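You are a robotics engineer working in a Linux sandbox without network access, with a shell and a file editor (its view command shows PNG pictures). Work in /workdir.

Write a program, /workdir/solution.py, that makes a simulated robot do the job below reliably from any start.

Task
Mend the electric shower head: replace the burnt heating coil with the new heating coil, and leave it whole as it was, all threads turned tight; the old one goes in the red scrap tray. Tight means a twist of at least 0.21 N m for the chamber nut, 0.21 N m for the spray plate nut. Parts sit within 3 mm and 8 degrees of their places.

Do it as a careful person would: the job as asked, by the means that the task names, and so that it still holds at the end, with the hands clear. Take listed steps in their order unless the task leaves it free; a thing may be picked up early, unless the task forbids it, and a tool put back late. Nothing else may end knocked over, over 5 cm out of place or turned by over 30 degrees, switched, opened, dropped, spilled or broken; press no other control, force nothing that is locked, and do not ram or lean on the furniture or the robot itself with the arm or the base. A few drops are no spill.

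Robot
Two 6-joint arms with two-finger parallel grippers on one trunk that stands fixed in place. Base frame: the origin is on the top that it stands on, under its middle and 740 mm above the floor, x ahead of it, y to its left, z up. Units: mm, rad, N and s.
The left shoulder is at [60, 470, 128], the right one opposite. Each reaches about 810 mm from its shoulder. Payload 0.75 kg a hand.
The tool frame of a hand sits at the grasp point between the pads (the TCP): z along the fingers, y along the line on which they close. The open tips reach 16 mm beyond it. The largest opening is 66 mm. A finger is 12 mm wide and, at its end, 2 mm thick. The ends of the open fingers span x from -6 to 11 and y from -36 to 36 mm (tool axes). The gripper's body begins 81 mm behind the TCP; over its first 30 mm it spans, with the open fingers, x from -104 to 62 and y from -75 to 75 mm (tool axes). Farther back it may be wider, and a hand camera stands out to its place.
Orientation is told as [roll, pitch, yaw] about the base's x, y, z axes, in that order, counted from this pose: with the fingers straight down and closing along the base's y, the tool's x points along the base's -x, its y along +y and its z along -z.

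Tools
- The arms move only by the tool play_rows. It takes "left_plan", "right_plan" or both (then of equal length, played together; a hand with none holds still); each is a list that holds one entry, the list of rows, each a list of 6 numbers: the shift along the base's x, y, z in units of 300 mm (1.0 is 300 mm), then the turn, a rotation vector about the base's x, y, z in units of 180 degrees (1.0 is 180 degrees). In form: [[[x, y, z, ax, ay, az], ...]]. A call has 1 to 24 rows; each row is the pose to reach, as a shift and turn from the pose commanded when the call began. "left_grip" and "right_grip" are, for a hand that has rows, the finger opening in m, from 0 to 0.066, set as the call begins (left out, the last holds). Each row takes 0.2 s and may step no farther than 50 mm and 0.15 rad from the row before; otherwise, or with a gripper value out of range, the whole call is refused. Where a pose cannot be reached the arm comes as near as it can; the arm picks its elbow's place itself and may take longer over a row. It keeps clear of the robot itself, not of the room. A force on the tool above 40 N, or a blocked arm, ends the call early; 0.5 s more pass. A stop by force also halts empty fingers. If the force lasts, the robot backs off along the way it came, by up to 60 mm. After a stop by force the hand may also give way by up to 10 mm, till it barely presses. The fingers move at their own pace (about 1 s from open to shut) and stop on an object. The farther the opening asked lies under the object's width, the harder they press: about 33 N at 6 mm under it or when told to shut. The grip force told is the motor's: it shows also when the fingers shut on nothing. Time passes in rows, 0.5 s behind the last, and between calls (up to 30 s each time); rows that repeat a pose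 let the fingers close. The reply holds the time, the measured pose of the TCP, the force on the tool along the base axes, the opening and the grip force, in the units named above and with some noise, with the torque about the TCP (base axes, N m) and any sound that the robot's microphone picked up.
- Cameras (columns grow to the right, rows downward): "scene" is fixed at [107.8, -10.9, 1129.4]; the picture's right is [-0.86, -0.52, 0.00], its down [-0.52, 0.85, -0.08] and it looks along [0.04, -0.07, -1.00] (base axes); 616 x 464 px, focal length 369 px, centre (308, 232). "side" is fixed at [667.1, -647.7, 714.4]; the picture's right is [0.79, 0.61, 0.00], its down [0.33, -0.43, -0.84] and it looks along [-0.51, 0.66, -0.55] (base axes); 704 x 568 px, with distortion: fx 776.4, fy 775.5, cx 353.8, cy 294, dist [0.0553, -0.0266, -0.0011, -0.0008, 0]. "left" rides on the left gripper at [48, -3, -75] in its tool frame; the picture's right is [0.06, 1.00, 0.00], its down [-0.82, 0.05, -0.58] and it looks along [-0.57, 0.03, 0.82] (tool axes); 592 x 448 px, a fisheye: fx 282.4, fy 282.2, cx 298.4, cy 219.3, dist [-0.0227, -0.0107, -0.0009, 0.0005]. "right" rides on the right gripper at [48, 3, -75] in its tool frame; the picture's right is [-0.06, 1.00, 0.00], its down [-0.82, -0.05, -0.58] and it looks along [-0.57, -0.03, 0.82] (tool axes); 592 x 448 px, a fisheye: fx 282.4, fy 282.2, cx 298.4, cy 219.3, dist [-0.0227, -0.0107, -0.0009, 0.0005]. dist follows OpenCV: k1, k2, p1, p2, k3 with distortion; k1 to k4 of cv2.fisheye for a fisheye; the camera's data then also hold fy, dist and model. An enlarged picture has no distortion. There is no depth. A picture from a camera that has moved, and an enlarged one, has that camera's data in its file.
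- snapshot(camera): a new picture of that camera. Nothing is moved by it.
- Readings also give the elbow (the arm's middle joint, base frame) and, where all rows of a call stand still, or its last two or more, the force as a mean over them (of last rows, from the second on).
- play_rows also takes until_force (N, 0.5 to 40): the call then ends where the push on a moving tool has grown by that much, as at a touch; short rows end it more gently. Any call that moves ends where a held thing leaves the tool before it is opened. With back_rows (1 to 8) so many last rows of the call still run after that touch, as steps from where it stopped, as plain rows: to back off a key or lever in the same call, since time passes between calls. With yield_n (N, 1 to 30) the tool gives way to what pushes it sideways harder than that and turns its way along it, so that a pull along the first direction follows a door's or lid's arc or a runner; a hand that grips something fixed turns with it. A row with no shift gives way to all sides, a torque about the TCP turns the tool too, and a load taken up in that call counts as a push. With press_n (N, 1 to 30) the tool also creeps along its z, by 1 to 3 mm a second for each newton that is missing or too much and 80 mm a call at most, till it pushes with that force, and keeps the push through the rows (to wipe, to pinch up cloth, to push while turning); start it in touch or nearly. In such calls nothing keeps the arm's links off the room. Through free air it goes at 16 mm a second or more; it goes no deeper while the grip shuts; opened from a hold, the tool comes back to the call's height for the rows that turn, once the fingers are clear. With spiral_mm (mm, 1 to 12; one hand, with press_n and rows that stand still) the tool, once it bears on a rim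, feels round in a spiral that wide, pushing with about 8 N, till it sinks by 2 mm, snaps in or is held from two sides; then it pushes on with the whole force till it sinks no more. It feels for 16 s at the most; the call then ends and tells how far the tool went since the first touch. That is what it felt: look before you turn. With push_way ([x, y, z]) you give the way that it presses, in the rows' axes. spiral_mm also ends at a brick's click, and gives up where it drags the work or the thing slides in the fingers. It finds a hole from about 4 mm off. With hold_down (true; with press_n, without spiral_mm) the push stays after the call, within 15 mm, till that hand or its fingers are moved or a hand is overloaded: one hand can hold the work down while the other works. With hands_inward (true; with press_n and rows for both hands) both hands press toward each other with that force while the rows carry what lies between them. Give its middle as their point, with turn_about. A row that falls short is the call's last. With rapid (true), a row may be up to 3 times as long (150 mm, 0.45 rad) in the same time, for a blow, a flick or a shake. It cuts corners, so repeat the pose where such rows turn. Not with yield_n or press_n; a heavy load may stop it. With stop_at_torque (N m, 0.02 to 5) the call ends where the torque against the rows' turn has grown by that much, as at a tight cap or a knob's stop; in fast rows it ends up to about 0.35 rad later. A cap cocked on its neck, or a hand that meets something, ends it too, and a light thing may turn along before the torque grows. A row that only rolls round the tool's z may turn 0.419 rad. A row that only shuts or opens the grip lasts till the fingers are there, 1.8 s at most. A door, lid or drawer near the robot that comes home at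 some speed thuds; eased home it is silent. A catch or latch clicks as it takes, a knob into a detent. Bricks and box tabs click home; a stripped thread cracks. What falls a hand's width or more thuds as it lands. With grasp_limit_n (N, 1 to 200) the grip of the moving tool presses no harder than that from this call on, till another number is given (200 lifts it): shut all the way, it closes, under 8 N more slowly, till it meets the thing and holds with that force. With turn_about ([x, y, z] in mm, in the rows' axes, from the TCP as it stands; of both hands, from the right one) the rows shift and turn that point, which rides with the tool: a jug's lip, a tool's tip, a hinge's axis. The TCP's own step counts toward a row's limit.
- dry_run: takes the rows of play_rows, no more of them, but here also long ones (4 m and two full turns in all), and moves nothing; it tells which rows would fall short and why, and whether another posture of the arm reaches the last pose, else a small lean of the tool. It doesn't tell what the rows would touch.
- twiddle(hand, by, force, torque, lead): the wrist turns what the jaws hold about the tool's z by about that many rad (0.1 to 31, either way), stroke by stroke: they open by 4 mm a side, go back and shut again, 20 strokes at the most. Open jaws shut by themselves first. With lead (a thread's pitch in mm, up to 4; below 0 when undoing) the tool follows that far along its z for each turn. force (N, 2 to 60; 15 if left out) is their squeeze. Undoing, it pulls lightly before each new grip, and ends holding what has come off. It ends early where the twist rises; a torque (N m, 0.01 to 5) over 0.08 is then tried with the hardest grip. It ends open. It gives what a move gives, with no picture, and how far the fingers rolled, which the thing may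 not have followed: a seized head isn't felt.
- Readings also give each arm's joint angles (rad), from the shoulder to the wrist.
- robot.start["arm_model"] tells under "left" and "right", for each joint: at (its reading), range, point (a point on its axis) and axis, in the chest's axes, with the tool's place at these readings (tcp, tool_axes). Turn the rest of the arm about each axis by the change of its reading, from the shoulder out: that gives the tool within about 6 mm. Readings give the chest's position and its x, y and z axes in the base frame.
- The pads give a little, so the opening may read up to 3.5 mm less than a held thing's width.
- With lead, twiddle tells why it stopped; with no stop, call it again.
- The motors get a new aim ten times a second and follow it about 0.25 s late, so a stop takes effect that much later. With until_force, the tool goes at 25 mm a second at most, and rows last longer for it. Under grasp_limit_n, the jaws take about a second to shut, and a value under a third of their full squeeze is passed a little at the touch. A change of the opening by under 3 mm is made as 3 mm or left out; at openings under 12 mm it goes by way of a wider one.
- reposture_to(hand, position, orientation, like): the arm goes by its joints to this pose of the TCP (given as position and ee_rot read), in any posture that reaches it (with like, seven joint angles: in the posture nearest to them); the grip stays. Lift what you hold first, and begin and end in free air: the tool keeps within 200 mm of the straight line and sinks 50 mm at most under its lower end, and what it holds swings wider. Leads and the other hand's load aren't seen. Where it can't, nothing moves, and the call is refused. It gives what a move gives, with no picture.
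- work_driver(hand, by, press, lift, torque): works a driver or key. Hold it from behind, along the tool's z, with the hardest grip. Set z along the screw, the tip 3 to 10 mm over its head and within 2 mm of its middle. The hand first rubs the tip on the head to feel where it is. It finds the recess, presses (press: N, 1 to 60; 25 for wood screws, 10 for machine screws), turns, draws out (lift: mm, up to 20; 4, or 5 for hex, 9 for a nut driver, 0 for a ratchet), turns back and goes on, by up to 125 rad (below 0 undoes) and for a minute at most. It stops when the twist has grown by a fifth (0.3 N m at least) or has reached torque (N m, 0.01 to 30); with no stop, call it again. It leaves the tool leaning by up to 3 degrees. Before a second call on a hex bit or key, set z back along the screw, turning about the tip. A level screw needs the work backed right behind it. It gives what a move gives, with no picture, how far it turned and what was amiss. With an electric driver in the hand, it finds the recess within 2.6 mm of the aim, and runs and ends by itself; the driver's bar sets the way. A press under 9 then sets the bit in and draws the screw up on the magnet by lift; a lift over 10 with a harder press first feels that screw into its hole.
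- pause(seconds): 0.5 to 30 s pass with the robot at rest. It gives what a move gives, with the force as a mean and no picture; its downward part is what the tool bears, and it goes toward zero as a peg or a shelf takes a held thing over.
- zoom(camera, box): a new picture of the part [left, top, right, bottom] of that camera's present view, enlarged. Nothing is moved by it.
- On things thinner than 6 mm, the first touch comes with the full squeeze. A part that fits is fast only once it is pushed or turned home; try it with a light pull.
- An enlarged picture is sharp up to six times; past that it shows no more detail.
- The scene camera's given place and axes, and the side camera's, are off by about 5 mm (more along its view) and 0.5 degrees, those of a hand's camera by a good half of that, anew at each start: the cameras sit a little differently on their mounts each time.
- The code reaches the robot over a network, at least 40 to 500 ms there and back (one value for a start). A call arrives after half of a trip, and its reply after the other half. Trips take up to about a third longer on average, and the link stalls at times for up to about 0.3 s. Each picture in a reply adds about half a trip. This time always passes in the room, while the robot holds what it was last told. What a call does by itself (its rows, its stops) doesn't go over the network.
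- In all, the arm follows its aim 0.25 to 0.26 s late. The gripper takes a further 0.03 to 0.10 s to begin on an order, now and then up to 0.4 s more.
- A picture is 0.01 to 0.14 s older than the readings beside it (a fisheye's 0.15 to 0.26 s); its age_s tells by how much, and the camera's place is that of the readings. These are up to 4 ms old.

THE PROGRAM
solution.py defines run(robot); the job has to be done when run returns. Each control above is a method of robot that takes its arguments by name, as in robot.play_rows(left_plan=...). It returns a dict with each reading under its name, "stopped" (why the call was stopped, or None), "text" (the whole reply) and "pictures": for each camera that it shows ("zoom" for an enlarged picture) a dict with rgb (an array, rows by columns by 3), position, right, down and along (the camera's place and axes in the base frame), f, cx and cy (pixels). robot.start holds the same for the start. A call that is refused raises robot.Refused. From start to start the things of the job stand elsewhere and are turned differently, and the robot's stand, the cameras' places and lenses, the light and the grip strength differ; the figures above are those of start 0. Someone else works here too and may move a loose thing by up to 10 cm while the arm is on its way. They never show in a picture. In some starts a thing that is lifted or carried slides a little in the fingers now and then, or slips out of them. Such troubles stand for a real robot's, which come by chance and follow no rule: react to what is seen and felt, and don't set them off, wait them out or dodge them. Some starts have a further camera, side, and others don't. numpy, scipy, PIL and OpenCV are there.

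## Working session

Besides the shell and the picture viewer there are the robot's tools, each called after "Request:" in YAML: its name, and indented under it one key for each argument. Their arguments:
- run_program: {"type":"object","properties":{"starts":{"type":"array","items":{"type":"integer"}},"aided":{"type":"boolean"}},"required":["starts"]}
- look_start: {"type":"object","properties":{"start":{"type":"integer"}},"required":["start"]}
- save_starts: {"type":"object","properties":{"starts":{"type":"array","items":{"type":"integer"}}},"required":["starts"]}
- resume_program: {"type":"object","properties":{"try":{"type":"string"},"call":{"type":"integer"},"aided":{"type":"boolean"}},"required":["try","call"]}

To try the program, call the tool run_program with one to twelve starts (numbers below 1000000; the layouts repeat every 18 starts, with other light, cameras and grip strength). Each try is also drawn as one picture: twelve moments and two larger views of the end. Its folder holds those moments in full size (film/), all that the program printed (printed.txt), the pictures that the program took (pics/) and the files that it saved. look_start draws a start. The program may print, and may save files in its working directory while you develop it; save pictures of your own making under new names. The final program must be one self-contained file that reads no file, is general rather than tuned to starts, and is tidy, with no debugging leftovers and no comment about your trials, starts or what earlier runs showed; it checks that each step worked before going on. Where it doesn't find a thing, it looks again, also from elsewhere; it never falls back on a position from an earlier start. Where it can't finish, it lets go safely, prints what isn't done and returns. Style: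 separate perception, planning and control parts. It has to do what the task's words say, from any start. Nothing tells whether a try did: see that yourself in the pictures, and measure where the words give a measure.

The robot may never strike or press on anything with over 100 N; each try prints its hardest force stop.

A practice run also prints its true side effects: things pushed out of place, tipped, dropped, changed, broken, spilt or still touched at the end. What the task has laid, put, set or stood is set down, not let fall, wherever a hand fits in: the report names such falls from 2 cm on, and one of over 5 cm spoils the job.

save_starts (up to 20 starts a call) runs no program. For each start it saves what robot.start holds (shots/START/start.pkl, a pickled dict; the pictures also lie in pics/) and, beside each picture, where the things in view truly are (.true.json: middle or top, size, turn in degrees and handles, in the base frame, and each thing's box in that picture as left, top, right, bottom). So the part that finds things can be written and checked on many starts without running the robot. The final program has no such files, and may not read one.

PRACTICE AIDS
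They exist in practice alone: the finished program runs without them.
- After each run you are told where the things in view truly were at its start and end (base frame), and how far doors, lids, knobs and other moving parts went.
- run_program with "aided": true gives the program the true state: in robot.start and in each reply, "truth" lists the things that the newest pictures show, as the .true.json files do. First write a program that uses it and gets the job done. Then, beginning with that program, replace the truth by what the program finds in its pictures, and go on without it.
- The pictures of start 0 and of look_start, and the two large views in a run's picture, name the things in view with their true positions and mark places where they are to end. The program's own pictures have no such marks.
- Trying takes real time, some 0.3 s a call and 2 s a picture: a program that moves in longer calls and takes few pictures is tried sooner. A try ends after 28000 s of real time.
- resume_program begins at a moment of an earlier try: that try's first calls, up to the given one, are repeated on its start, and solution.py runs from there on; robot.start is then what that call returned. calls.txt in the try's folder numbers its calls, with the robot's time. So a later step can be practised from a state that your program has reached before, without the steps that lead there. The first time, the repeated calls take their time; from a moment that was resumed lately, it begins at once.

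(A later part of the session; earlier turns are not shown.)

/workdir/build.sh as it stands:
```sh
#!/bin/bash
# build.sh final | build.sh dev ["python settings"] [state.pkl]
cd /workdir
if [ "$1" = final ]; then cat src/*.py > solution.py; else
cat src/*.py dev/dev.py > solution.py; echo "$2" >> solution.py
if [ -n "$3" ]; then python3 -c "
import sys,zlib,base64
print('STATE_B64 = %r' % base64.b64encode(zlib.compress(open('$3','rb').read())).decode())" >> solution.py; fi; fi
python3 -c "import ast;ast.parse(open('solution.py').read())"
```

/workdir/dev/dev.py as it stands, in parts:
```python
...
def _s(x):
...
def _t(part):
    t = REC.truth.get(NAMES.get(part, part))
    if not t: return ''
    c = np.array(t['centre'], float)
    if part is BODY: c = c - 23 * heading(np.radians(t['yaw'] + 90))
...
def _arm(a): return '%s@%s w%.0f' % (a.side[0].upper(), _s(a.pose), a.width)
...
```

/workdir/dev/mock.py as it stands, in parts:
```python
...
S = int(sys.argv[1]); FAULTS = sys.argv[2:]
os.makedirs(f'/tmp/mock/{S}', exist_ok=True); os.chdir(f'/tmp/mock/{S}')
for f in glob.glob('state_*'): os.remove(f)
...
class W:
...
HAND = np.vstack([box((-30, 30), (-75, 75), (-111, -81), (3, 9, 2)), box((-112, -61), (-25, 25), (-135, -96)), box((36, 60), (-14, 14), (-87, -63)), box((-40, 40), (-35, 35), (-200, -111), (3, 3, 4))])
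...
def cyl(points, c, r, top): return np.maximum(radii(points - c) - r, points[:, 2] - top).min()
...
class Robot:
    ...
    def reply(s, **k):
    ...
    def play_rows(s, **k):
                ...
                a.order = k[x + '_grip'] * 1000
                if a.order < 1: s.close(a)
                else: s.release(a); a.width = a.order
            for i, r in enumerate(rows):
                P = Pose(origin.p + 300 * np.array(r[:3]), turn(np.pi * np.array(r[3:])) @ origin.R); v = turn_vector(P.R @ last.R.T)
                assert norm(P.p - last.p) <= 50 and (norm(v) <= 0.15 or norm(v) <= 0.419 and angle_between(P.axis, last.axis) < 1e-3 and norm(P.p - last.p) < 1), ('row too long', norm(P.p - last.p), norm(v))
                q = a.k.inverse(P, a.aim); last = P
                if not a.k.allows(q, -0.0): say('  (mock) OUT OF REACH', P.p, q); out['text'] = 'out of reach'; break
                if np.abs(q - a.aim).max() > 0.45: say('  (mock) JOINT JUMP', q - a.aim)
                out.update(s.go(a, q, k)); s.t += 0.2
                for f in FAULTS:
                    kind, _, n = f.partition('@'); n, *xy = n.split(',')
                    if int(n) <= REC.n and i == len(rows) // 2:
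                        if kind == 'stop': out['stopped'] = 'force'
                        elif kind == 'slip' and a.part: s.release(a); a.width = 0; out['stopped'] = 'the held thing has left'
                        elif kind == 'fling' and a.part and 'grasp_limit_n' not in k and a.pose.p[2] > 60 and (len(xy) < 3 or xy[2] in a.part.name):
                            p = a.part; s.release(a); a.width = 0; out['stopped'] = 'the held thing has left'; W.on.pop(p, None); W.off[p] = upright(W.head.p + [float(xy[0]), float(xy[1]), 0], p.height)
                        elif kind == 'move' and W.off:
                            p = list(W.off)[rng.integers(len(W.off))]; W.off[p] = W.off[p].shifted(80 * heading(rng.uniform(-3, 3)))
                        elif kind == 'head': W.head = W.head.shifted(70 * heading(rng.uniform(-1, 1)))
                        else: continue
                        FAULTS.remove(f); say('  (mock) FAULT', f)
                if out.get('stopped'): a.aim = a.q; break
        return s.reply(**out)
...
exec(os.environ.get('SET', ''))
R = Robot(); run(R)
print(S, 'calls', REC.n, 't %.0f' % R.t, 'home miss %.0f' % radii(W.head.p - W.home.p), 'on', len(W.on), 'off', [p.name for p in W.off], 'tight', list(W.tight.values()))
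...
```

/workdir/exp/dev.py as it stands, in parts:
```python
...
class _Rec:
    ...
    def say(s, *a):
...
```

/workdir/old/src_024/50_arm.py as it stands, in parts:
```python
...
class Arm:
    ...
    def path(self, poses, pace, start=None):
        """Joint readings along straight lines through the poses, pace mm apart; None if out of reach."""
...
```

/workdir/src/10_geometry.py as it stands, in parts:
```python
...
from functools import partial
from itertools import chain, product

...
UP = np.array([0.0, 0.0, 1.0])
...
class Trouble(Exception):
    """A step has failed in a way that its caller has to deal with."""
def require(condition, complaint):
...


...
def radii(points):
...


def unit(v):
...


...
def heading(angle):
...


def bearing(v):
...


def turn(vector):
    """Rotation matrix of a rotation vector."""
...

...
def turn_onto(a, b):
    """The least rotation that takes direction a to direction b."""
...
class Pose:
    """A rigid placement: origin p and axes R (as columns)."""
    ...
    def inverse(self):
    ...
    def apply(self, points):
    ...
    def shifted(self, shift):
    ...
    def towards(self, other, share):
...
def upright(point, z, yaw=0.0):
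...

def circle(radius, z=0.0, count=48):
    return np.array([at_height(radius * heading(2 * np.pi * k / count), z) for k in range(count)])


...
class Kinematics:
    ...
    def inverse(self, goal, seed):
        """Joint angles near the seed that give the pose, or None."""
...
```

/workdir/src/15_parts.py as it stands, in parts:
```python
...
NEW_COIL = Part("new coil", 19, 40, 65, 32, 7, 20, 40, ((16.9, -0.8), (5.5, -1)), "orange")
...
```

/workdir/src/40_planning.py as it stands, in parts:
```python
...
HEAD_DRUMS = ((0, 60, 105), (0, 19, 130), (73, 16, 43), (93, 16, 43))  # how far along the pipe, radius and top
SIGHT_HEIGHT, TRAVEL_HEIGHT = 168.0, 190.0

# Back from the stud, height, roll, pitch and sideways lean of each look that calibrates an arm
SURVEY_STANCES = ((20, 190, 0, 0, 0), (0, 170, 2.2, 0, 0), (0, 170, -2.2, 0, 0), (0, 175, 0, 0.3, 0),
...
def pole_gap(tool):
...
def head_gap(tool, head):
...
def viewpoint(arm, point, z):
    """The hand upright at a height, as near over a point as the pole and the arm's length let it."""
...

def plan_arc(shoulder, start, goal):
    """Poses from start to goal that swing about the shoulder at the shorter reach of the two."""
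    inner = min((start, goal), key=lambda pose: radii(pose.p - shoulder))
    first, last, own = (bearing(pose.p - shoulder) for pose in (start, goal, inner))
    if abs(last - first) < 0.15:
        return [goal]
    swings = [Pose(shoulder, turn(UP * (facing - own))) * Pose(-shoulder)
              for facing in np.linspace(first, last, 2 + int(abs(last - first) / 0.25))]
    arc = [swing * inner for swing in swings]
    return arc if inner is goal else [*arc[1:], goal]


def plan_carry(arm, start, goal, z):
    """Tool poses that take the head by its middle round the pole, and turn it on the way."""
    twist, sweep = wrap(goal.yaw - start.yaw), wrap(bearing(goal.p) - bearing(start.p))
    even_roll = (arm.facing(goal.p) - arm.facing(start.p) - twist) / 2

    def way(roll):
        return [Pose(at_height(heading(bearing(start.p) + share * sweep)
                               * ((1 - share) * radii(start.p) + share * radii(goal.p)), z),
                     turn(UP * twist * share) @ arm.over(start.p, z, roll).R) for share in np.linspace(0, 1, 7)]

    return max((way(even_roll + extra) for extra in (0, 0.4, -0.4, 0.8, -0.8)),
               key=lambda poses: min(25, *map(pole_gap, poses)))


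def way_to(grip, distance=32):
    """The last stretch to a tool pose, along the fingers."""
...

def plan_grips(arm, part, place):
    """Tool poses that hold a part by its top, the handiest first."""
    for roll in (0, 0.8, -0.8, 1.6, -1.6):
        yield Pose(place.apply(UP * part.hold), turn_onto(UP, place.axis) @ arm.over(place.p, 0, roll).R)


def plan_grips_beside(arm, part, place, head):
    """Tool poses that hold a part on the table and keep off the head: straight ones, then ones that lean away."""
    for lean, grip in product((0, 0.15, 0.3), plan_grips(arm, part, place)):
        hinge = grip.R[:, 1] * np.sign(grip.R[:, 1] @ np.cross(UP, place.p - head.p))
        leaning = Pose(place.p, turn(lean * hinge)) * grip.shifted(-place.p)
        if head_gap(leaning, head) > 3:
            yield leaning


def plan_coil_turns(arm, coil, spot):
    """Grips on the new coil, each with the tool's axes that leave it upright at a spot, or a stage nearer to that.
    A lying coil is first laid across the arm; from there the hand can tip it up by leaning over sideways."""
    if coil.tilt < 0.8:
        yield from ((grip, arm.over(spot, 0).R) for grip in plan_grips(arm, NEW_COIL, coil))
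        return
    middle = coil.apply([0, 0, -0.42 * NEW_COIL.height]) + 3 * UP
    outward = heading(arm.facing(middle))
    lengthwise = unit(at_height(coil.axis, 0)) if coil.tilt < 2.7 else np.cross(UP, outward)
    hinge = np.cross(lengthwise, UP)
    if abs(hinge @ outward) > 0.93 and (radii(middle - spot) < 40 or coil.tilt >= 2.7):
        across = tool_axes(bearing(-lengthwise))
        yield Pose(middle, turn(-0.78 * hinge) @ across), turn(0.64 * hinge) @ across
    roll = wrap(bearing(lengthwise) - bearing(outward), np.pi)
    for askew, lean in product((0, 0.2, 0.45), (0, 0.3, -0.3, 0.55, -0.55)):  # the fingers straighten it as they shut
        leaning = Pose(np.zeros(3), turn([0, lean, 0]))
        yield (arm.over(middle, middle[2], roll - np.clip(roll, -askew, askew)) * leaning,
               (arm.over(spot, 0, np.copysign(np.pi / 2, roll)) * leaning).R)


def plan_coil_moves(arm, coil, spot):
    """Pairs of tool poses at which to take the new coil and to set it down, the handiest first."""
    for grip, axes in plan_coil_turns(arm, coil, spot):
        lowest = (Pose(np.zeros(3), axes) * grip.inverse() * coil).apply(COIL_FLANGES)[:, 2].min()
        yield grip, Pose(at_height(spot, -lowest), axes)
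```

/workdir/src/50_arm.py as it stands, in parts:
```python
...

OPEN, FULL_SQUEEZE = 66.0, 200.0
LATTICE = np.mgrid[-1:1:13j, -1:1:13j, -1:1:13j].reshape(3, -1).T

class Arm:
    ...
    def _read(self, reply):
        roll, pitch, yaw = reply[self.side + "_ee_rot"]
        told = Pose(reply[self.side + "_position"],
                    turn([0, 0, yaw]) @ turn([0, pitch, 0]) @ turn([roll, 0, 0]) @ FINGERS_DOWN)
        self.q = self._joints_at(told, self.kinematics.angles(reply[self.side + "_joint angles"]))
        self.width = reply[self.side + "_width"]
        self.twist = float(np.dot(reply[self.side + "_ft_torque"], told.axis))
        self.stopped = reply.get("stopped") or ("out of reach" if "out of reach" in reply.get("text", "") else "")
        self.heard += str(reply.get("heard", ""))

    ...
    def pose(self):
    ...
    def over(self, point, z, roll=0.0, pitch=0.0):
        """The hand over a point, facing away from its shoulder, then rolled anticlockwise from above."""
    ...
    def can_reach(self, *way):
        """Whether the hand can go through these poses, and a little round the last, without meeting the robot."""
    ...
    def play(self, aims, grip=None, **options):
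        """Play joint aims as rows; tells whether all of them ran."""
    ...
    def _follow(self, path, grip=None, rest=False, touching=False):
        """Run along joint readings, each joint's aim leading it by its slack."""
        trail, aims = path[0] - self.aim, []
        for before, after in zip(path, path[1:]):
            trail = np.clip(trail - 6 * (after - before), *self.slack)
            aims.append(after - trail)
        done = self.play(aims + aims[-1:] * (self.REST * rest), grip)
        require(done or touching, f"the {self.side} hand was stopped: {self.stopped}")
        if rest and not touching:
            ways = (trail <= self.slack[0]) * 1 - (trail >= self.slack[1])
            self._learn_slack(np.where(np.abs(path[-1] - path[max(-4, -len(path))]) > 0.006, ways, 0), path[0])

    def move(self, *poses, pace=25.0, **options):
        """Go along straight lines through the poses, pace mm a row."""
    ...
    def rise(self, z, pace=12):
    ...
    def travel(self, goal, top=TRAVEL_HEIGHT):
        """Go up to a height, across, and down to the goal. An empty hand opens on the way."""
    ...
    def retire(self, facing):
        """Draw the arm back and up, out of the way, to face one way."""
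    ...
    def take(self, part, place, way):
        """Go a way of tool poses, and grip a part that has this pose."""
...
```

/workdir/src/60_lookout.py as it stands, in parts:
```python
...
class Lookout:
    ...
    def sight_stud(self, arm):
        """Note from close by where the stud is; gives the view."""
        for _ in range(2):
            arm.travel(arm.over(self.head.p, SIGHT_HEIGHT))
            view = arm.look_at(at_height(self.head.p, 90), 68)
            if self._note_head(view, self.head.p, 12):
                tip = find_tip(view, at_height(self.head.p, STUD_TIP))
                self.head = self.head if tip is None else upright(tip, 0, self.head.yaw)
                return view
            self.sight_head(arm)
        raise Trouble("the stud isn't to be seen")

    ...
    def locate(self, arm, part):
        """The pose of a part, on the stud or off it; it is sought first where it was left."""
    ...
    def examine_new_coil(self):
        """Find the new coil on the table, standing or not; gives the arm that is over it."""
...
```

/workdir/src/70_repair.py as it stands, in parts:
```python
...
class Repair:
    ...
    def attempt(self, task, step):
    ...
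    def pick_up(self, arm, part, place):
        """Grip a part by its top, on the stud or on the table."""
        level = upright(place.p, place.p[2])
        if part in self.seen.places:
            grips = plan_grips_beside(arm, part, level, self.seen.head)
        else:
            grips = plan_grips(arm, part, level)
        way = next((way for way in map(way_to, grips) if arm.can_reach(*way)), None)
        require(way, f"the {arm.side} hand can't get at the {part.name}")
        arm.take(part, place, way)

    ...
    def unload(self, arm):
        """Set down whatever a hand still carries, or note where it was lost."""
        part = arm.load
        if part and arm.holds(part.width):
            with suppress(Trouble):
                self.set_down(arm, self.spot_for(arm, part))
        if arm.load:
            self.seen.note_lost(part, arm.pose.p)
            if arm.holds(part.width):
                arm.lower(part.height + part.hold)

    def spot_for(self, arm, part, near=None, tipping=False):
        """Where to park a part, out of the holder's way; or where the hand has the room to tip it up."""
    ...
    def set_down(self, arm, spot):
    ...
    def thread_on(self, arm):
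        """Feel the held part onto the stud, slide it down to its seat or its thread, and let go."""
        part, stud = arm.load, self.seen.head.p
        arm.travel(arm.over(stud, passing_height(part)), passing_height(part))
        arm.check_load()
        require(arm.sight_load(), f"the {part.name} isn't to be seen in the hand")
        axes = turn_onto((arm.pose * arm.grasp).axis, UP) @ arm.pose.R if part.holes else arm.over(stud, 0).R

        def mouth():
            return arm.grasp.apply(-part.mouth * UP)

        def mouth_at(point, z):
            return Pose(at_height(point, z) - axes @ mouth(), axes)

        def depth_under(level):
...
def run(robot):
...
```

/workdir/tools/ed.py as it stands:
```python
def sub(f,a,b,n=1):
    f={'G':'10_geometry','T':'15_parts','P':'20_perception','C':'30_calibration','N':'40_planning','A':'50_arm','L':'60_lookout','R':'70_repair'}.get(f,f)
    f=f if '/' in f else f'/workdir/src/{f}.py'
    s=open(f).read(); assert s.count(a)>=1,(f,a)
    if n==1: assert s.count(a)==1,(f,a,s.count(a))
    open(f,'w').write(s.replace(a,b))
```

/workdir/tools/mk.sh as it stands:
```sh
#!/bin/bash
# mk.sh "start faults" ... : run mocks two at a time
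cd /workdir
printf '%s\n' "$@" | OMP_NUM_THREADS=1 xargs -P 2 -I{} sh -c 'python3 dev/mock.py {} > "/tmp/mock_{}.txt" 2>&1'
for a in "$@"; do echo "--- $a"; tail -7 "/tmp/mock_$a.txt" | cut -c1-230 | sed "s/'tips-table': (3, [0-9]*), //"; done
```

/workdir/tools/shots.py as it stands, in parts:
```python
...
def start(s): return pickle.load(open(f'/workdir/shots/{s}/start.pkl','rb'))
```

```bash
cd /workdir; cat > /tmp/e2.py <<'E'
exec(open('/workdir/tools/ed.py').read())
sub('G','from itertools import chain, product','from itertools import chain, pairwise, product')
sub('G','''def circle(radius, z=0.0, count=48):''','''def poses_along(way):
    return [start.towards(goal, share) for start, goal in pairwise(way) for share in np.linspace(0, 1, 6)]


def circle(radius, z=0.0, count=48):''')

sub('N','''SIGHT_HEIGHT, TRAVEL_HEIGHT = 168.0, 190.0
''','''SIGHT_HEIGHT, TRAVEL_HEIGHT = 168.0, 190.0
LEANS = (0, 0.15, -0.15, 0.3, -0.3, 0.5, -0.5, 0.7, -0.7)  # of a grip, about the line on which it closes
''')
sub('N','''def plan_arc(shoulder, start, goal):
    """Poses from''','''def plan_swing(shoulder, start, goal):
    """Poses from''')
sub('N','''    return arc if inner is goal else [*arc[1:], goal]

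''','''    return arc if inner is goal else [*arc[1:], goal]


def plan_arc(shoulder, start, goal):
    """A swing from start to goal, for which the arm is drawn in if it would graze the pole."""

    def drawn_in(pose):
        excess = max(radii(pose.p - shoulder) - (radii(shoulder) - 165), 0)
        return pose.shifted(-excess * heading(bearing(pose.p - shoulder)))

    way = plan_swing(shoulder, start, goal)
    if min(map(pole_gap, poses_along([start, *way]))) > min(15, pole_gap(start) - 3, pole_gap(goal) - 3):
        return way
    return [drawn_in(start), *plan_swing(shoulder, drawn_in(start), drawn_in(goal)), goal]

''')
sub('N','''def plan_grips(arm, part, place):
    """Tool poses that hold a part by its top, the handiest first."""
    for roll in (0, 0.8, -0.8, 1.6, -1.6):
        yield Pose(place.apply(UP * part.hold), turn_onto(UP, place.axis) @ arm.over(place.p, 0, roll).R)


def plan_grips_beside(arm, part, place, head):
    """Tool poses that hold a part on the table and keep off the head: straight ones, then ones that lean away."""
    for lean, grip in product((0, 0.15, 0.3), plan_grips(arm, part, place)):
        hinge = grip.R[:, 1] * np.sign(grip.R[:, 1] @ np.cross(UP, place.p - head.p))
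        leaning = Pose(place.p, turn(lean * hinge)) * grip.shifted(-place.p)
        if head_gap(leaning, head) > 3:
            yield leaning


def plan_coil_turns(arm, coil, spot):
''','''def righted(axes, grasp):
    """The tool axes nearest to these in which a held part is upright."""
    return turn_onto(axes @ grasp.axis, UP) @ axes


def plan_grips(arm, part, place, leans=(0,)):
    """Tool poses that hold a part by its top, the handiest first."""
    for lean, roll in product(leans, (0, 0.8, -0.8, 1.6, -1.6)):
        axes = turn_onto(UP, place.axis) @ arm.over(place.p, 0, roll).R @ turn([0, lean, 0])
        yield Pose(place.p - part.hold * axes[:, 2], axes)


def plan_ways_beside(arm, part, place, head):
    """Ways to a grip on a part on the table that keep off the head; first those that also keep well off the pole."""
    ways = [(Pose(arm.pose.p, grip.R), *way_to(grip)) for grip in plan_grips(arm, part, place, LEANS)]
    ways = [way for way in ways if all(head_gap(pose, head) > 3 for pose in poses_along(way))]
    return sorted(ways, key=lambda way: min(map(pole_gap, poses_along(way))) < 18)


def plan_coil_turns(arm, coil, spot, head):
''')
sub('N','''        yield from ((grip, arm.over(spot, 0).R) for grip in plan_grips(arm, NEW_COIL, coil))
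        return''','''        for *_, grip in plan_ways_beside(arm, NEW_COIL, coil, head):
            yield grip, righted(arm.over(spot, 0).R, grip.inverse() * coil)
        return''')
sub('N','''def plan_coil_moves(arm, coil, spot):''','''def plan_coil_moves(arm, coil, spot, head):''')
sub('N','plan_coil_turns(arm, coil, spot):\n        lowest','plan_coil_turns(arm, coil, spot, head):\n        lowest')

sub('A','''OPEN, FULL_SQUEEZE = 66.0, 200.0
''','''OPEN, FULL_SQUEEZE, OUT_OF_REACH = 66.0, 200.0, "out of reach"
''')
sub('A','''("out of reach" if "out of reach" in reply.get("text", "") else "")''','''(OUT_OF_REACH if OUT_OF_REACH in reply.get("text", "") else "")''')
sub('A','''        trail, aims = path[0] - self.aim, []
''','''        first_aim, trail, aims = self.aim, path[0] - self.aim, []
''')
sub('A','''        require(done or touching, f"the {self.side} hand was stopped: {self.stopped}")
        if rest and not touching:''','''        if not done and not touching:
            complaint = f"the {self.side} hand was stopped: {self.stopped}"
            if self.stopped == OUT_OF_REACH:  # from the edge of its reach, the only sure way is back
                self.play([first_aim])
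            raise Trouble(complaint)
        if rest and not touching:''')

sub('L','arm.travel(arm.over(self.head.p, SIGHT_HEIGHT))','arm.travel(viewpoint(arm, self.head.p, SIGHT_HEIGHT))')

sub('R','''            grips = plan_grips_beside(arm, part, level, self.seen.head)
        else:
            grips = plan_grips(arm, part, level)
        way = next((way for way in map(way_to, grips) if arm.can_reach(*way)), None)''','''            ways = plan_ways_beside(arm, part, level, self.seen.head)
        else:
            ways = map(way_to, plan_grips(arm, part, level))
        way = next((way for way in ways if arm.can_reach(*way)), None)''')
sub('R','''        part = arm.load
        goal = arm.over(spot, spot[2] + part.height + part.hold - 1.5)
''','''        part, axes = arm.load, righted(arm.over(spot, 0).R, arm.grasp)
        goal = Pose(spot + (part.height - 1.5) * UP - part.hold * axes[:, 2], axes)
''')
sub('R','''turn_onto((arm.pose * arm.grasp).axis, UP) @ arm.pose.R if part.holes''','''righted(arm.pose.R, arm.grasp) if part.holes''')
sub('R','plan_coil_moves(arm, coil, spot):','plan_coil_moves(arm, coil, spot, self.seen.head):')
E
python3 /tmp/e2.py; grep -n "arm.take\|\.grasp" src/*.py; python3 --version
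```

```text
src/50_arm.py:28:        self.load = self.grasp = None  # the part in the hand, and its pose in the tool's frame
src/50_arm.py:103:        held = self.sight(self.load, self.pose * self.grasp, 7, 4, 0.01)
src/50_arm.py:105:            self.grasp = self.pose.inverse() * held
src/50_arm.py:218:        """A small, exact step of a point of the tool. The aim is only shifted: the arm takes turns inexactly."""
src/50_arm.py:344:        self.load, self.grasp = part, self.pose.inverse() * place
src/70_repair.py:84:        arm.take(part, place, way)
src/70_repair.py:118:        part, axes = arm.load, righted(arm.over(spot, 0).R, arm.grasp)
src/70_repair.py:150:        axes = righted(arm.pose.R, arm.grasp) if part.holes else arm.over(stud, 0).R
src/70_repair.py:153:            return arm.grasp.apply(-part.mouth * UP)
src/70_repair.py:253:        arm.take(nut, upright(target, nut.top + nut.thread), [arm.plumb(target + nut.thread * UP)])
src/70_repair.py:320:        arm.take(NEW_COIL, coil, [grip])
src/70_repair.py:326:        self.seen.places[NEW_COIL] = put * arm.grasp
Python 3.13.15
```

```bash
cd /workdir; cat > /tmp/e3.py <<'E'
exec(open('/workdir/tools/ed.py').read())
sub('R','''        part, axes = arm.load, righted(arm.over(spot, 0).R, arm.grasp)
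''','''        part, axes = arm.load, arm.over(spot, 0).R
        if 0.12 < np.pi - arm.grasp.tilt < 0.8:  # the grip leans
            axes = righted(axes, arm.grasp)
''')
M='/workdir/dev/mock.py'
sub(M,'''                if np.abs(q - a.aim).max() > 0.45:''','''                if cyl(P.apply(HAND), np.zeros(3), 22, 1200) < 0: say('  (mock) MEETS THE POLE', P.p); print('MEETS THE POLE', REC.n, REC.task); out['text'] = 'out of reach'; break
                if np.abs(q - a.aim).max() > 0.45:''')
sub(M,'''                        elif kind == 'head':''','''                        elif kind == 'coil' and NEW_COIL in W.off: W.off[NEW_COIL] = upright([float(xy[0]), float(xy[1])], 40)
                        elif kind == 'head':''')
sub(M,'''R = Robot(); run(R)''','''_arc = plan_arc; DETOURS = []
def plan_arc(sh, a, b):
    w = _arc(sh, a, b)
    if len(w) != len(plan_swing(sh, a, b)): DETOURS.append(REC.n); say('  (mock) DETOUR', a.p, b.p, round(min(map(pole_gap, poses_along([a, *plan_swing(sh, a, b)])))), round(pole_gap(a)), round(pole_gap(b)), round(min(map(pole_gap, poses_along([a, *w])))))
    return w
R = Robot(); run(R); print('detours', DETOURS)''')
E
python3 /tmp/e3.py; tools/mk.sh $(seq 0 17) 2>&1 | grep -v "is tight"; grep -h DETOUR /tmp/mock/*/trace.txt | head -30
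```

```text
--- 0
The shower head is mended.
detours []
0 calls 571 t 1141 home miss 1 on 6 off ['burnt coil'] tight [0.35, 0.35]
    {'hand-hand': (9, 383), 'hand-head': (7, 308)}
--- 1
The shower head is mended.
detours []
1 calls 574 t 1160 home miss 1 on 6 off ['burnt coil'] tight [0.35, 0.35]
    {'hand-hand': (7, 386), 'hand-head': (8, 309)}
--- 2
The shower head is mended.
detours []
2 calls 656 t 1319 home miss 1 on 6 off ['burnt coil'] tight [0.35, 0.35]
    {'hand-pole': (13, 14), 'hand-hand': (7, 467), 'hand-head': (8, 390)}
--- 3
The shower head is mended.
detours []
3 calls 575 t 1168 home miss 0 on 6 off ['burnt coil'] tight [0.35, 0.35]
    {'hand-pole': (13, 26), 'hand-hand': (7, 386), 'hand-head': (8, 309), 'load-parked': (14, 153)}
--- 4
The shower head is mended.
detours []
4 calls 595 t 1202 home miss 0 on 6 off ['burnt coil'] tight [0.35, 0.35]
    {'hand-pole': (13, 78), 'hand-hand': (7, 406), 'hand-head': (8, 330)}
--- 5
The shower head is mended.
detours []
5 calls 581 t 1176 home miss 0 on 6 off ['burnt coil'] tight [0.35, 0.35]
    {'hand-hand': (7, 393), 'hand-head': (8, 317)}
--- 6
The shower head is mended.
detours []
6 calls 597 t 1189 home miss 1 on 6 off ['burnt coil'] tight [0.35, 0.35]
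    {'hand-hand': (8, 409), 'hand-head': (8, 332)}
--- 7
The shower head is mended.
detours []
7 calls 572 t 1152 home miss 0 on 6 off ['burnt coil'] tight [0.35, 0.35]
    {'hand-hand': (9, 405), 'hand-head': (7, 309)}
--- 8
The shower head is mended.
detours []
8 calls 596 t 1206 home miss 0 on 6 off ['burnt coil'] tight [0.35, 0.35]
    {'hand-pole': (12, 78), 'hand-hand': (9, 407), 'hand-head': (8, 331)}
--- 9
The shower head is mended.
detours []
9 calls 575 t 1161 home miss 0 on 6 off ['burnt coil'] tight [0.35, 0.35]
    {'hand-hand': (9, 406), 'hand-head': (8, 310), 'hand-parked': (8, 225)}
--- 10
The shower head is mended.
detours []
10 calls 575 t 1167 home miss 0 on 6 off ['burnt coil'] tight [0.35, 0.35]
    {'hand-hand': (7, 387), 'hand-head': (8, 311)}
--- 11
The shower head is mended.
detours []
11 calls 595 t 1202 home miss 1 on 6 off ['burnt coil'] tight [0.35, 0.35]
    {'hand-hand': (6, 406), 'hand-head': (8, 330)}
--- 12
The shower head is mended.
detours []
12 calls 573 t 1156 home miss 0 on 6 off ['burnt coil'] tight [0.35, 0.35]
    {'hand-hand': (9, 406), 'hand-head': (8, 310)}
--- 13
The shower head is mended.
detours []
13 calls 572 t 1150 home miss 0 on 6 off ['burnt coil'] tight [0.35, 0.35]
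    {'hand-hand': (9, 383), 'hand-head': (13, 309)}
--- 14
The shower head is mended.
detours []
14 calls 595 t 1209 home miss 0 on 6 off ['burnt coil'] tight [0.35, 0.35]
    {'hand-pole': (13, 25), 'hand-hand': (7, 405), 'hand-head': (8, 329)}
--- 15
The shower head is mended.
detours []
15 calls 574 t 1153 home miss 0 on 6 off ['burnt coil'] tight [0.35, 0.35]
    {'hand-hand': (8, 386), 'hand-head': (8, 310)}
--- 16
The shower head is mended.
detours []
16 calls 575 t 1171 home miss 0 on 6 off ['burnt coil'] tight [0.35, 0.35]
    {'hand-hand': (8, 387), 'hand-head': (8, 310), 'load-parked': (14, 154)}
--- 17
The shower head is mended.
detours []
17 calls 653 t 1319 home miss 0 on 6 off ['burnt coil'] tight [0.35, 0.35]
    {'hand-hand': (9, 485), 'hand-head': (7, 389)}
```

```bash
cd /workdir; for s in 17 1 2; do echo $s; grep "=====" /tmp/mock/$s/trace.txt | sed -n '3,4p;9,11p'; done; grep -A14 "===== 9" /tmp/mock/17/trace.txt | cut -c1-150;  grep -A12 "===== 9" /tmp/mock/1/trace.txt | cut -c1-150
```

```text
17
[67 104s] ===== 2 stand the new coil ready
[157 283s] ===== 3 take off the spray plate nut
[292 614s] ===== 8 put the burnt coil in the scrap tray
[347 735s] ===== 9 fit the new coil
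[392 821s] ===== 10 put the chamber back
1
[68 112s] ===== 2 stand the new coil ready
[79 134s] ===== 3 take off the spray plate nut
[214 465s] ===== 8 put the burnt coil in the scrap tray
[268 580s] ===== 9 fit the new coil
[312 655s] ===== 10 put the chamber back
2
[68 110s] ===== 2 stand the new coil ready
[160 293s] ===== 3 take off the spray plate nut
[295 625s] ===== 8 put the burnt coil in the scrap tray
[349 736s] ===== 9 fit the new coil
[393 812s] ===== 10 put the chamber back
[347 735s] ===== 9 fit the new coil
[347 735s] let_go(R) R@<299.8 -469.7 320.0 y-180 t0.1> w66
[347 735s] let_go(R) R@<299.8 -469.7 320.0 y-180 t0.1> w66
[355 748s] fit_coil((view,view) [-145.7 327.6 20.0]) = <-145.7 327.6 40.0 y0 t0.0>
[359 758s] find_part(view spray plate <194.9 -10.0 116.0 y0 t0.0> 12)
[359 758s] find_part(view spreader bowl <194.9 -10.0 101.0 y0 t0.0> 12)
[359 758s] find_part(view body <194.9 -10.0 52.0 y0 t0.0> 12) = <195.4 -10.1 52.4 y106 t0.0>
[359 758s] find_tip(view [195.4 -10.2 128.0]) = [194.9 -10.0 128.0]
[363 768s] find_part(view new coil <-145.7 327.6 40.0 y0 t0.0> 18 4) = <-144.6 326.2 40.3 y0 t0.0>
[364 768s] can_reach(L <-145.7 327.7 91.9 y35 t0.0> <-144.6 326.2 79.3 y35 t0.0> <-144.6 326.2 47.3 y35 t0.0>) = True
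[365 771s] reach(L <-145.7 327.7 91.9 y35 t0.0> <-144.6 326.2 79.3 y35 t0.0> <-144.6 326.2 47.3 y35 t0.0>) miss [0.0 0.0 0.0]
[367 773s] clasp(L 32 20) L@<-144.6 326.2 47.3 y35 t0.0> w31 
[368 775s] >thread_on(L)
[372 785s] find_part(view new coil <194.9 -10.1 182.0 y71 t0.0> 7 4 0.01) = <194.9 -9.9 181.4 y71 t0.0>
[375 791s] peck from [194.9 -10.0 131.5] to [194.8 -9.7 121.0] goal [194.9 -10.0 121.0]
[268 580s] ===== 9 fit the new coil
[268 580s] let_go(L) L@<300.1 469.9 319.9 y-180 t0.1> w66
[268 580s] let_go(L) L@<300.1 469.9 319.9 y-180 t0.1> w66
[276 593s] fit_coil((view,view) [88.0 -242.0 29.0]) = <88.0 -242.0 49.0 y0 t0.0>
[280 599s] find_part(view spray plate <159.7 9.9 116.0 y0 t0.0> 12)
[280 599s] find_part(view spreader bowl <159.7 9.9 101.0 y0 t0.0> 12)
[280 599s] find_part(view body <159.7 9.9 52.0 y0 t0.0> 12) = <160.0 9.9 52.0 y-102 t0.0>
[280 599s] find_tip(view [160.0 9.9 128.0]) = [159.7 9.9 128.0]
[284 606s] find_part(view new coil <88.0 -242.0 49.0 y0 t0.0> 18 4) = <88.6 -242.0 49.0 y-0 t0.0>
[285 606s] can_reach(R <88.0 -242.0 101.0 y-97 t0.0> <88.6 -242.0 88.0 y-97 t0.0> <88.6 -242.0 56.0 y-97 t0.0>) = True
[286 609s] reach(R <88.0 -242.0 101.0 y-97 t0.0> <88.6 -242.0 88.0 y-97 t0.0> <88.6 -242.0 56.0 y-97 t0.0>) miss [-0.0 -0.0 0.0]
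[288 611s] clasp(R 32 20) R@<88.6 -242.0 56.0 y-97 t0.0> w31 
[289 613s] >thread_on(R)
```

```bash
cd /workdir; sed -i 's#/tmp/mock/{S}#/tmp/mock/{S}{"_".join(["", *FAULTS])}#g' dev/mock.py; sed -i "s#f'/tmp/mock/{S}{\"_\".join(\[\"\", \*FAULTS\])}'#'/tmp/mock/' + '_'.join(sys.argv[1:])#g" dev/mock.py; sed -n 3,5p dev/mock.py; sed -i 's/tail -7/tail -9/' tools/mk.sh; tools/mk.sh "17 coil@360,-42,91" "17 coil@360,10,85" "17 coil@345,-42,91" "17 coil@360,60,70" "1 coil@281,10,-80" "1 coil@281,-30,-100" "1 coil@281,60,-60" "1 coil@66,60,-60" "1 coil@66,10,-90" "1 coil@66,20,-115" "1 coil@66,75,-50" "1 coil@281,110,-70" 2>&1 | grep -v "is tight"
```

```text
S = int(sys.argv[1]); FAULTS = sys.argv[2:]
os.makedirs('/tmp/mock/' + '_'.join(sys.argv[1:]), exist_ok=True); os.chdir('/tmp/mock/' + '_'.join(sys.argv[1:]))
for f in glob.glob('state_*'): os.remove(f)
--- 17 coil@360,-42,91
While trying to fit the new coil: the new coil isn't to be seen
The shower head is mended.
detours []
17 calls 718 t 1443 home miss 0 on 6 off ['burnt coil'] tight [0.35, 0.35]
    {'hand-pole': (13, 400), 'hand-hand': (9, 550), 'hand-head': (7, 454)}
--- 17 coil@360,10,85
While trying to fit the new coil: the new coil isn't to be seen
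The shower head is mended.
detours []
17 calls 716 t 1434 home miss 0 on 6 off ['burnt coil'] tight [0.35, 0.35]
    {'hand-pole': (14, 397), 'hand-hand': (9, 548), 'hand-head': (12, 452)}
--- 17 coil@345,-42,91
The shower head is mended.
detours [368, 372]
17 calls 683 t 1392 home miss 0 on 6 off ['burnt coil'] tight [0.35, 0.35]
    {'hand-hand': (9, 515), 'hand-head': (12, 419)}
--- 17 coil@360,60,70
While trying to fit the new coil: the new coil isn't to be seen
The shower head is mended.
detours []
17 calls 717 t 1437 home miss 0 on 6 off ['burnt coil'] tight [0.35, 0.35]
    {'hand-pole': (14, 403), 'hand-hand': (9, 549), 'hand-head': (7, 453)}
--- 1 coil@281,10,-80
While trying to fit the new coil: the new coil isn't to be seen
The shower head is mended.
detours []
1 calls 648 t 1293 home miss 1 on 6 off ['burnt coil'] tight [0.35, 0.35]
    {'hand-pole': (9, 326), 'hand-hand': (7, 460), 'hand-head': (8, 383)}
--- 1 coil@281,-30,-100
While trying to fit the new coil: the new coil isn't to be seen
While trying to fetch the new coil: it is nowhere to be seen
The shower head is mended.
detours [355, 359]
1 calls 680 t 1335 home miss 1 on 6 off ['burnt coil'] tight [0.35, 0.35]
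    {'hand-hand': (7, 492), 'hand-head': (8, 415)}
--- 1 coil@281,60,-60
While trying to fit the new coil: the new coil isn't to be seen
The shower head is mended.
detours []
1 calls 647 t 1292 home miss 1 on 6 off ['burnt coil'] tight [0.35, 0.35]
    {'hand-pole': (14, 318), 'hand-hand': (7, 459), 'hand-head': (8, 382)}
--- 1 coil@66,60,-60
The shower head is mended.
detours []
1 calls 610 t 1226 home miss 1 on 6 off ['burnt coil'] tight [0.35, 0.35]
    {'hand-pole': (8, 99), 'hand-hand': (7, 422), 'hand-head': (8, 345)}
--- 1 coil@66,10,-90
The shower head is mended.
detours []
1 calls 601 t 1225 home miss 1 on 6 off ['burnt coil'] tight [0.35, 0.35]
    {'hand-pole': (13, 77), 'hand-hand': (7, 413), 'hand-head': (8, 337)}
--- 1 coil@66,20,-115
The shower head is mended.
detours [291]
1 calls 576 t 1168 home miss 1 on 6 off ['burnt coil'] tight [0.35, 0.35]
    {'hand-pole': (13, 75), 'hand-hand': (7, 388), 'hand-head': (8, 311)}
--- 1 coil@66,75,-50
The shower head is mended.
detours []
1 calls 605 t 1225 home miss 1 on 6 off ['burnt coil'] tight [0.35, 0.35]
    {'hand-pole': (13, 75), 'hand-hand': (7, 417), 'hand-head': (8, 340), 'tips-head': (12, 94)}
--- 1 coil@281,110,-70
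While trying to fit the new coil: the new coil isn't to be seen
The shower head is mended.
detours []
1 calls 647 t 1291 home miss 1 on 6 off ['burnt coil'] tight [0.35, 0.35]
    {'hand-pole': (13, 321), 'hand-hand': (7, 459), 'hand-head': (8, 382)}
```

```bash
cd /workdir; cat > /tmp/setpole2.py <<'E'
FIRST, LAST = 0, 2
def EXTRA(rep):
    s=rep.seen; a=s.examine_new_coil(); sign=np.sign(a.shoulder[1]); old=s.places[NEW_COIL]
    spot=np.array([-42,91,0.]) if sign>0 else np.array([10,-84,0.]) if old.p[1]>-220 else np.array([55,-66,0.])
    coil=s.locate(a,NEW_COIL); grip=next(plan_grips(a,NEW_COIL,upright(coil.p,coil.p[2]),(-0.6,)))
    a.take(NEW_COIL,coil,(Pose(a.pose.p,grip.R),*way_to(grip))); rep.set_down(a,spot); a.retire(0)
    say('STRAYED',_t(NEW_COIL))
    def hit():
        way=heading(np.radians(115)*sign)
        a.travel(a.over(175*way,200,0.8*sign)); a.move(a.over(100*way,170,0.8*sign),pace=8,rest=True); say('NO HIT')
    rep.attempt('hit the pole',hit); say('AFTER HIT',_arm(a))
    def again():
        b=s.examine_new_coil(); say('EXAMINED',_s(s.places[NEW_COIL]),_t(NEW_COIL))
        s.sight_stud(b); s.places[NEW_COIL]=upright(spot+80*unit(spot),40)
        place=s.locate(b,NEW_COIL); rep.pick_up(b,NEW_COIL,place); b.rise(b.pose.p[2]+20,pace=6); say('PICKED',_arm(b),_t(NEW_COIL))
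        rep.set_down(b,rep.spot_for(b,NEW_COIL)); s.locate(b,NEW_COIL); say('PARKED',_t(NEW_COIL))
    rep.attempt('take the coil from the pole',again)
E
./build.sh dev "$(cat /tmp/setpole2.py)"; for s in 13 15 12; do SET="$(cat /tmp/setpole2.py)" python3 dev/mock.py $s 2>&1 | tail -6; grep -E "STRAYED|HIT|EXAMINED|PICKED|PARKED|mock" /tmp/mock/$s/trace.txt | cut -c1-160; done
```

```text
MEETS THE POLE 93 extra
While trying to hit the pole: the left hand was stopped: out of reach
The shower head is mended.
detours [107, 111, 139]
13 calls 148 t 273 home miss 37 on 6 off ['new coil'] tight []
    {'hand-pole': (2, 93)}
[87 146s]   (mock) on the table new coil falls -1 tilt 0
[91 159s] STRAYED
[93 168s]   (mock) MEETS THE POLE [-56.5 112.3 187.7]
[98 181s] AFTER HIT L@<300.0 470.2 320.0 y-180 t0.1> w66
[106 197s] EXAMINED <-44.0 91.8 40.0 y0 t0.0>
[107 199s]   (mock) DETOUR [-62.9 136.1 190. ] [194.8 -10.5 190. ] -17 55 95 29
[111 207s]   (mock) DETOUR [194.8 -10.4 190.1] [-75.5 163.6 190. ] 5 95 86 31
[138 246s] PICKED L@<-42.7 90.8 66.8 y-17 t8.6> w31
[139 249s]   (mock) DETOUR [-42.7  90.8 189. ] [278.6 183.2 189. ] -37 27 231 27
[143 263s]   (mock) on the table new coil falls -1 tilt 0
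[148 272s] PARKED
MEETS THE POLE 94 extra
While trying to hit the pole: the right hand was stopped: out of reach
The shower head is mended.
detours []
15 calls 146 t 267 home miss 41 on 6 off ['new coil'] tight []
    {'hand-pole': (5, 94)}
[88 153s]   (mock) on the table new coil falls -2 tilt 0
[92 166s] STRAYED
[94 174s]   (mock) MEETS THE POLE [ -55.  -115.9  190.5]
[99 188s] AFTER HIT R@<299.7 -470.1 320.0 y180 t0.1> w66
[107 203s] EXAMINED <12.9 -83.1 40.0 y0 t0.0>
[137 241s] PICKED R@<12.7 -86.2 65.9 y-37 t151.4> w31
[141 256s]   (mock) on the table new coil falls -1 tilt 0
[146 266s] PARKED
MEETS THE POLE 94 extra
While trying to hit the pole: the right hand was stopped: out of reach
The shower head is mended.
detours []
12 calls 147 t 266 home miss 22 on 6 off ['new coil'] tight []
    {'hand-pole': (7, 94)}
[88 155s]   (mock) on the table new coil falls -2 tilt 0
[92 167s] STRAYED
[94 176s]   (mock) MEETS THE POLE [ -58.1 -117.7  190.5]
[99 189s] AFTER HIT R@<299.9 -470.0 320.0 y180 t0.1> w66
[106 203s] EXAMINED <54.5 -66.2 40.0 y0 t0.0>
[138 243s] PICKED R@<55.0 -69.2 66.4 y-89 t151.4> w31
[142 256s]   (mock) on the table new coil falls -2 tilt 0
[147 265s] PARKED
```

Request:
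run_program:
  starts: [48,49,51]
  aided: true

```text
start 48: the program ran to its end; ended at 296 s after 146 calls; force stops 0; side effects: none; picture: runs/044_start48/film.png
truly, at the start (base frame, mm): shower head body middle [193.0, 19.0, 64.0], turned -124.0 degrees; spreader bowl middle [174.0, 32.0, 74.0], turned -124.0 degrees; spray plate middle [174.0, 32.0, 103.0], turned -124.0 degrees; new heating coil middle [20.0, -262.0, 29.0], turned 94.0 degrees; spray plate nut middle [174.0, 32.0, 123.0], turned -124.0 degrees; scrap tray top [267.0, -220.0, 4.0], turned -74.0 degrees; shower head leaflet middle [449.0, 47.0, 133.0], turned -91.0 degrees; red scrap tray middle [267.0, -220.0, 13.0], turned -74.0 degrees; spare coil board middle [13.0, -197.0, 5.0], turned -110.0 degrees
truly, at the end (base frame, mm): shower head body middle [167.0, -17.0, 64.0], turned 166.0 degrees; spreader bowl middle [173.0, 6.0, 74.0], turned 166.0 degrees; spray plate middle [173.0, 6.0, 103.0], turned 166.0 degrees; new heating coil middle [105.0, -283.0, 20.0], turned 71.0 degrees; spray plate nut middle [173.0, 6.0, 123.0], turned 167.0 degrees; scrap tray top [267.0, -220.0, 4.0], turned -74.0 degrees; spare coil board middle [13.0, -197.0, 5.0], turned -110.0 degrees; red scrap tray middle [267.0, -220.0, 13.0], turned -74.0 degrees
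The shower head is mended.

start 49: the program ran to its end; ended at 209 s after 107 calls; force stops 0; side effects: none; picture: runs/044_start49/film.png
truly, at the start (base frame, mm): shower head body middle [190.0, 9.0, 64.0], turned 128.0 degrees; spreader bowl middle [208.0, 23.0, 74.0], turned 128.0 degrees; spray plate middle [208.0, 23.0, 103.0], turned 128.0 degrees; new heating coil middle [208.0, 249.0, 29.0], turned 141.0 degrees; spray plate nut middle [208.0, 23.0, 123.0], turned 128.0 degrees; scrap tray top [9.0, 274.0, 4.0], turned 83.0 degrees; spare coil board middle [237.0, 283.0, 5.0], turned 74.0 degrees; red scrap tray middle [9.0, 274.0, 13.0], turned 83.0 degrees
truly, at the end (base frame, mm): shower head body middle [195.0, 14.0, 64.0], turned 16.0 degrees; spreader bowl middle [201.0, -8.0, 74.0], turned 16.0 degrees; spray plate middle [201.0, -8.0, 103.0], turned 16.0 degrees; new heating coil middle [-38.0, 92.0, 20.0], turned 93.0 degrees; spray plate nut middle [201.0, -8.0, 123.0], turned 16.0 degrees; scrap tray top [9.0, 274.0, 4.0], turned 83.0 degrees; spare coil board middle [237.0, 283.0, 5.0], turned 74.0 degrees
While trying to take the coil from the pole: the left hand was stopped: out of reach
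The shower head is mended.

start 51: the program ran to its end; ended at 325 s after 146 calls; force stops 1, the hardest at 49 N; side effects: none; picture: runs/044_start51/film.png
truly, at the start (base frame, mm): shower head body middle [165.0, 36.0, 64.0], turned -121.0 degrees; spreader bowl middle [146.0, 47.0, 74.0], turned -121.0 degrees; spray plate middle [146.0, 47.0, 103.0], turned -121.0 degrees; new heating coil middle [12.0, -178.0, 29.0], turned 39.0 degrees; spray plate nut middle [146.0, 47.0, 123.0], turned -121.0 degrees; scrap tray top [218.0, -236.0, 4.0], turned -93.0 degrees; shower head leaflet middle [422.0, 38.0, 133.0], turned -101.0 degrees; red scrap tray middle [218.0, -236.0, 13.0], turned -93.0 degrees; spare coil board middle [21.0, -215.0, 5.0], turned -73.0 degrees
truly, at the end (base frame, mm): shower head body middle [148.0, -14.0, 64.0], turned 168.0 degrees; spreader bowl middle [153.0, 8.0, 74.0], turned 168.0 degrees; spray plate middle [153.0, 8.0, 103.0], turned 168.0 degrees; new heating coil middle [8.0, -85.0, 20.0], turned 38.0 degrees; spray plate nut middle [153.0, 8.0, 123.0], turned 168.0 degrees; scrap tray top [218.0, -236.0, 4.0], turned -93.0 degrees; red scrap tray middle [218.0, -236.0, 13.0], turned -93.0 degrees
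While trying to take the coil from the pole: the left hand was stopped: stopped in row 7 (left hand): the force on the tool passed its limit at 49 N (the readings are from after the stop); the commanded pose is now the measured one
The shower head is mended.
```

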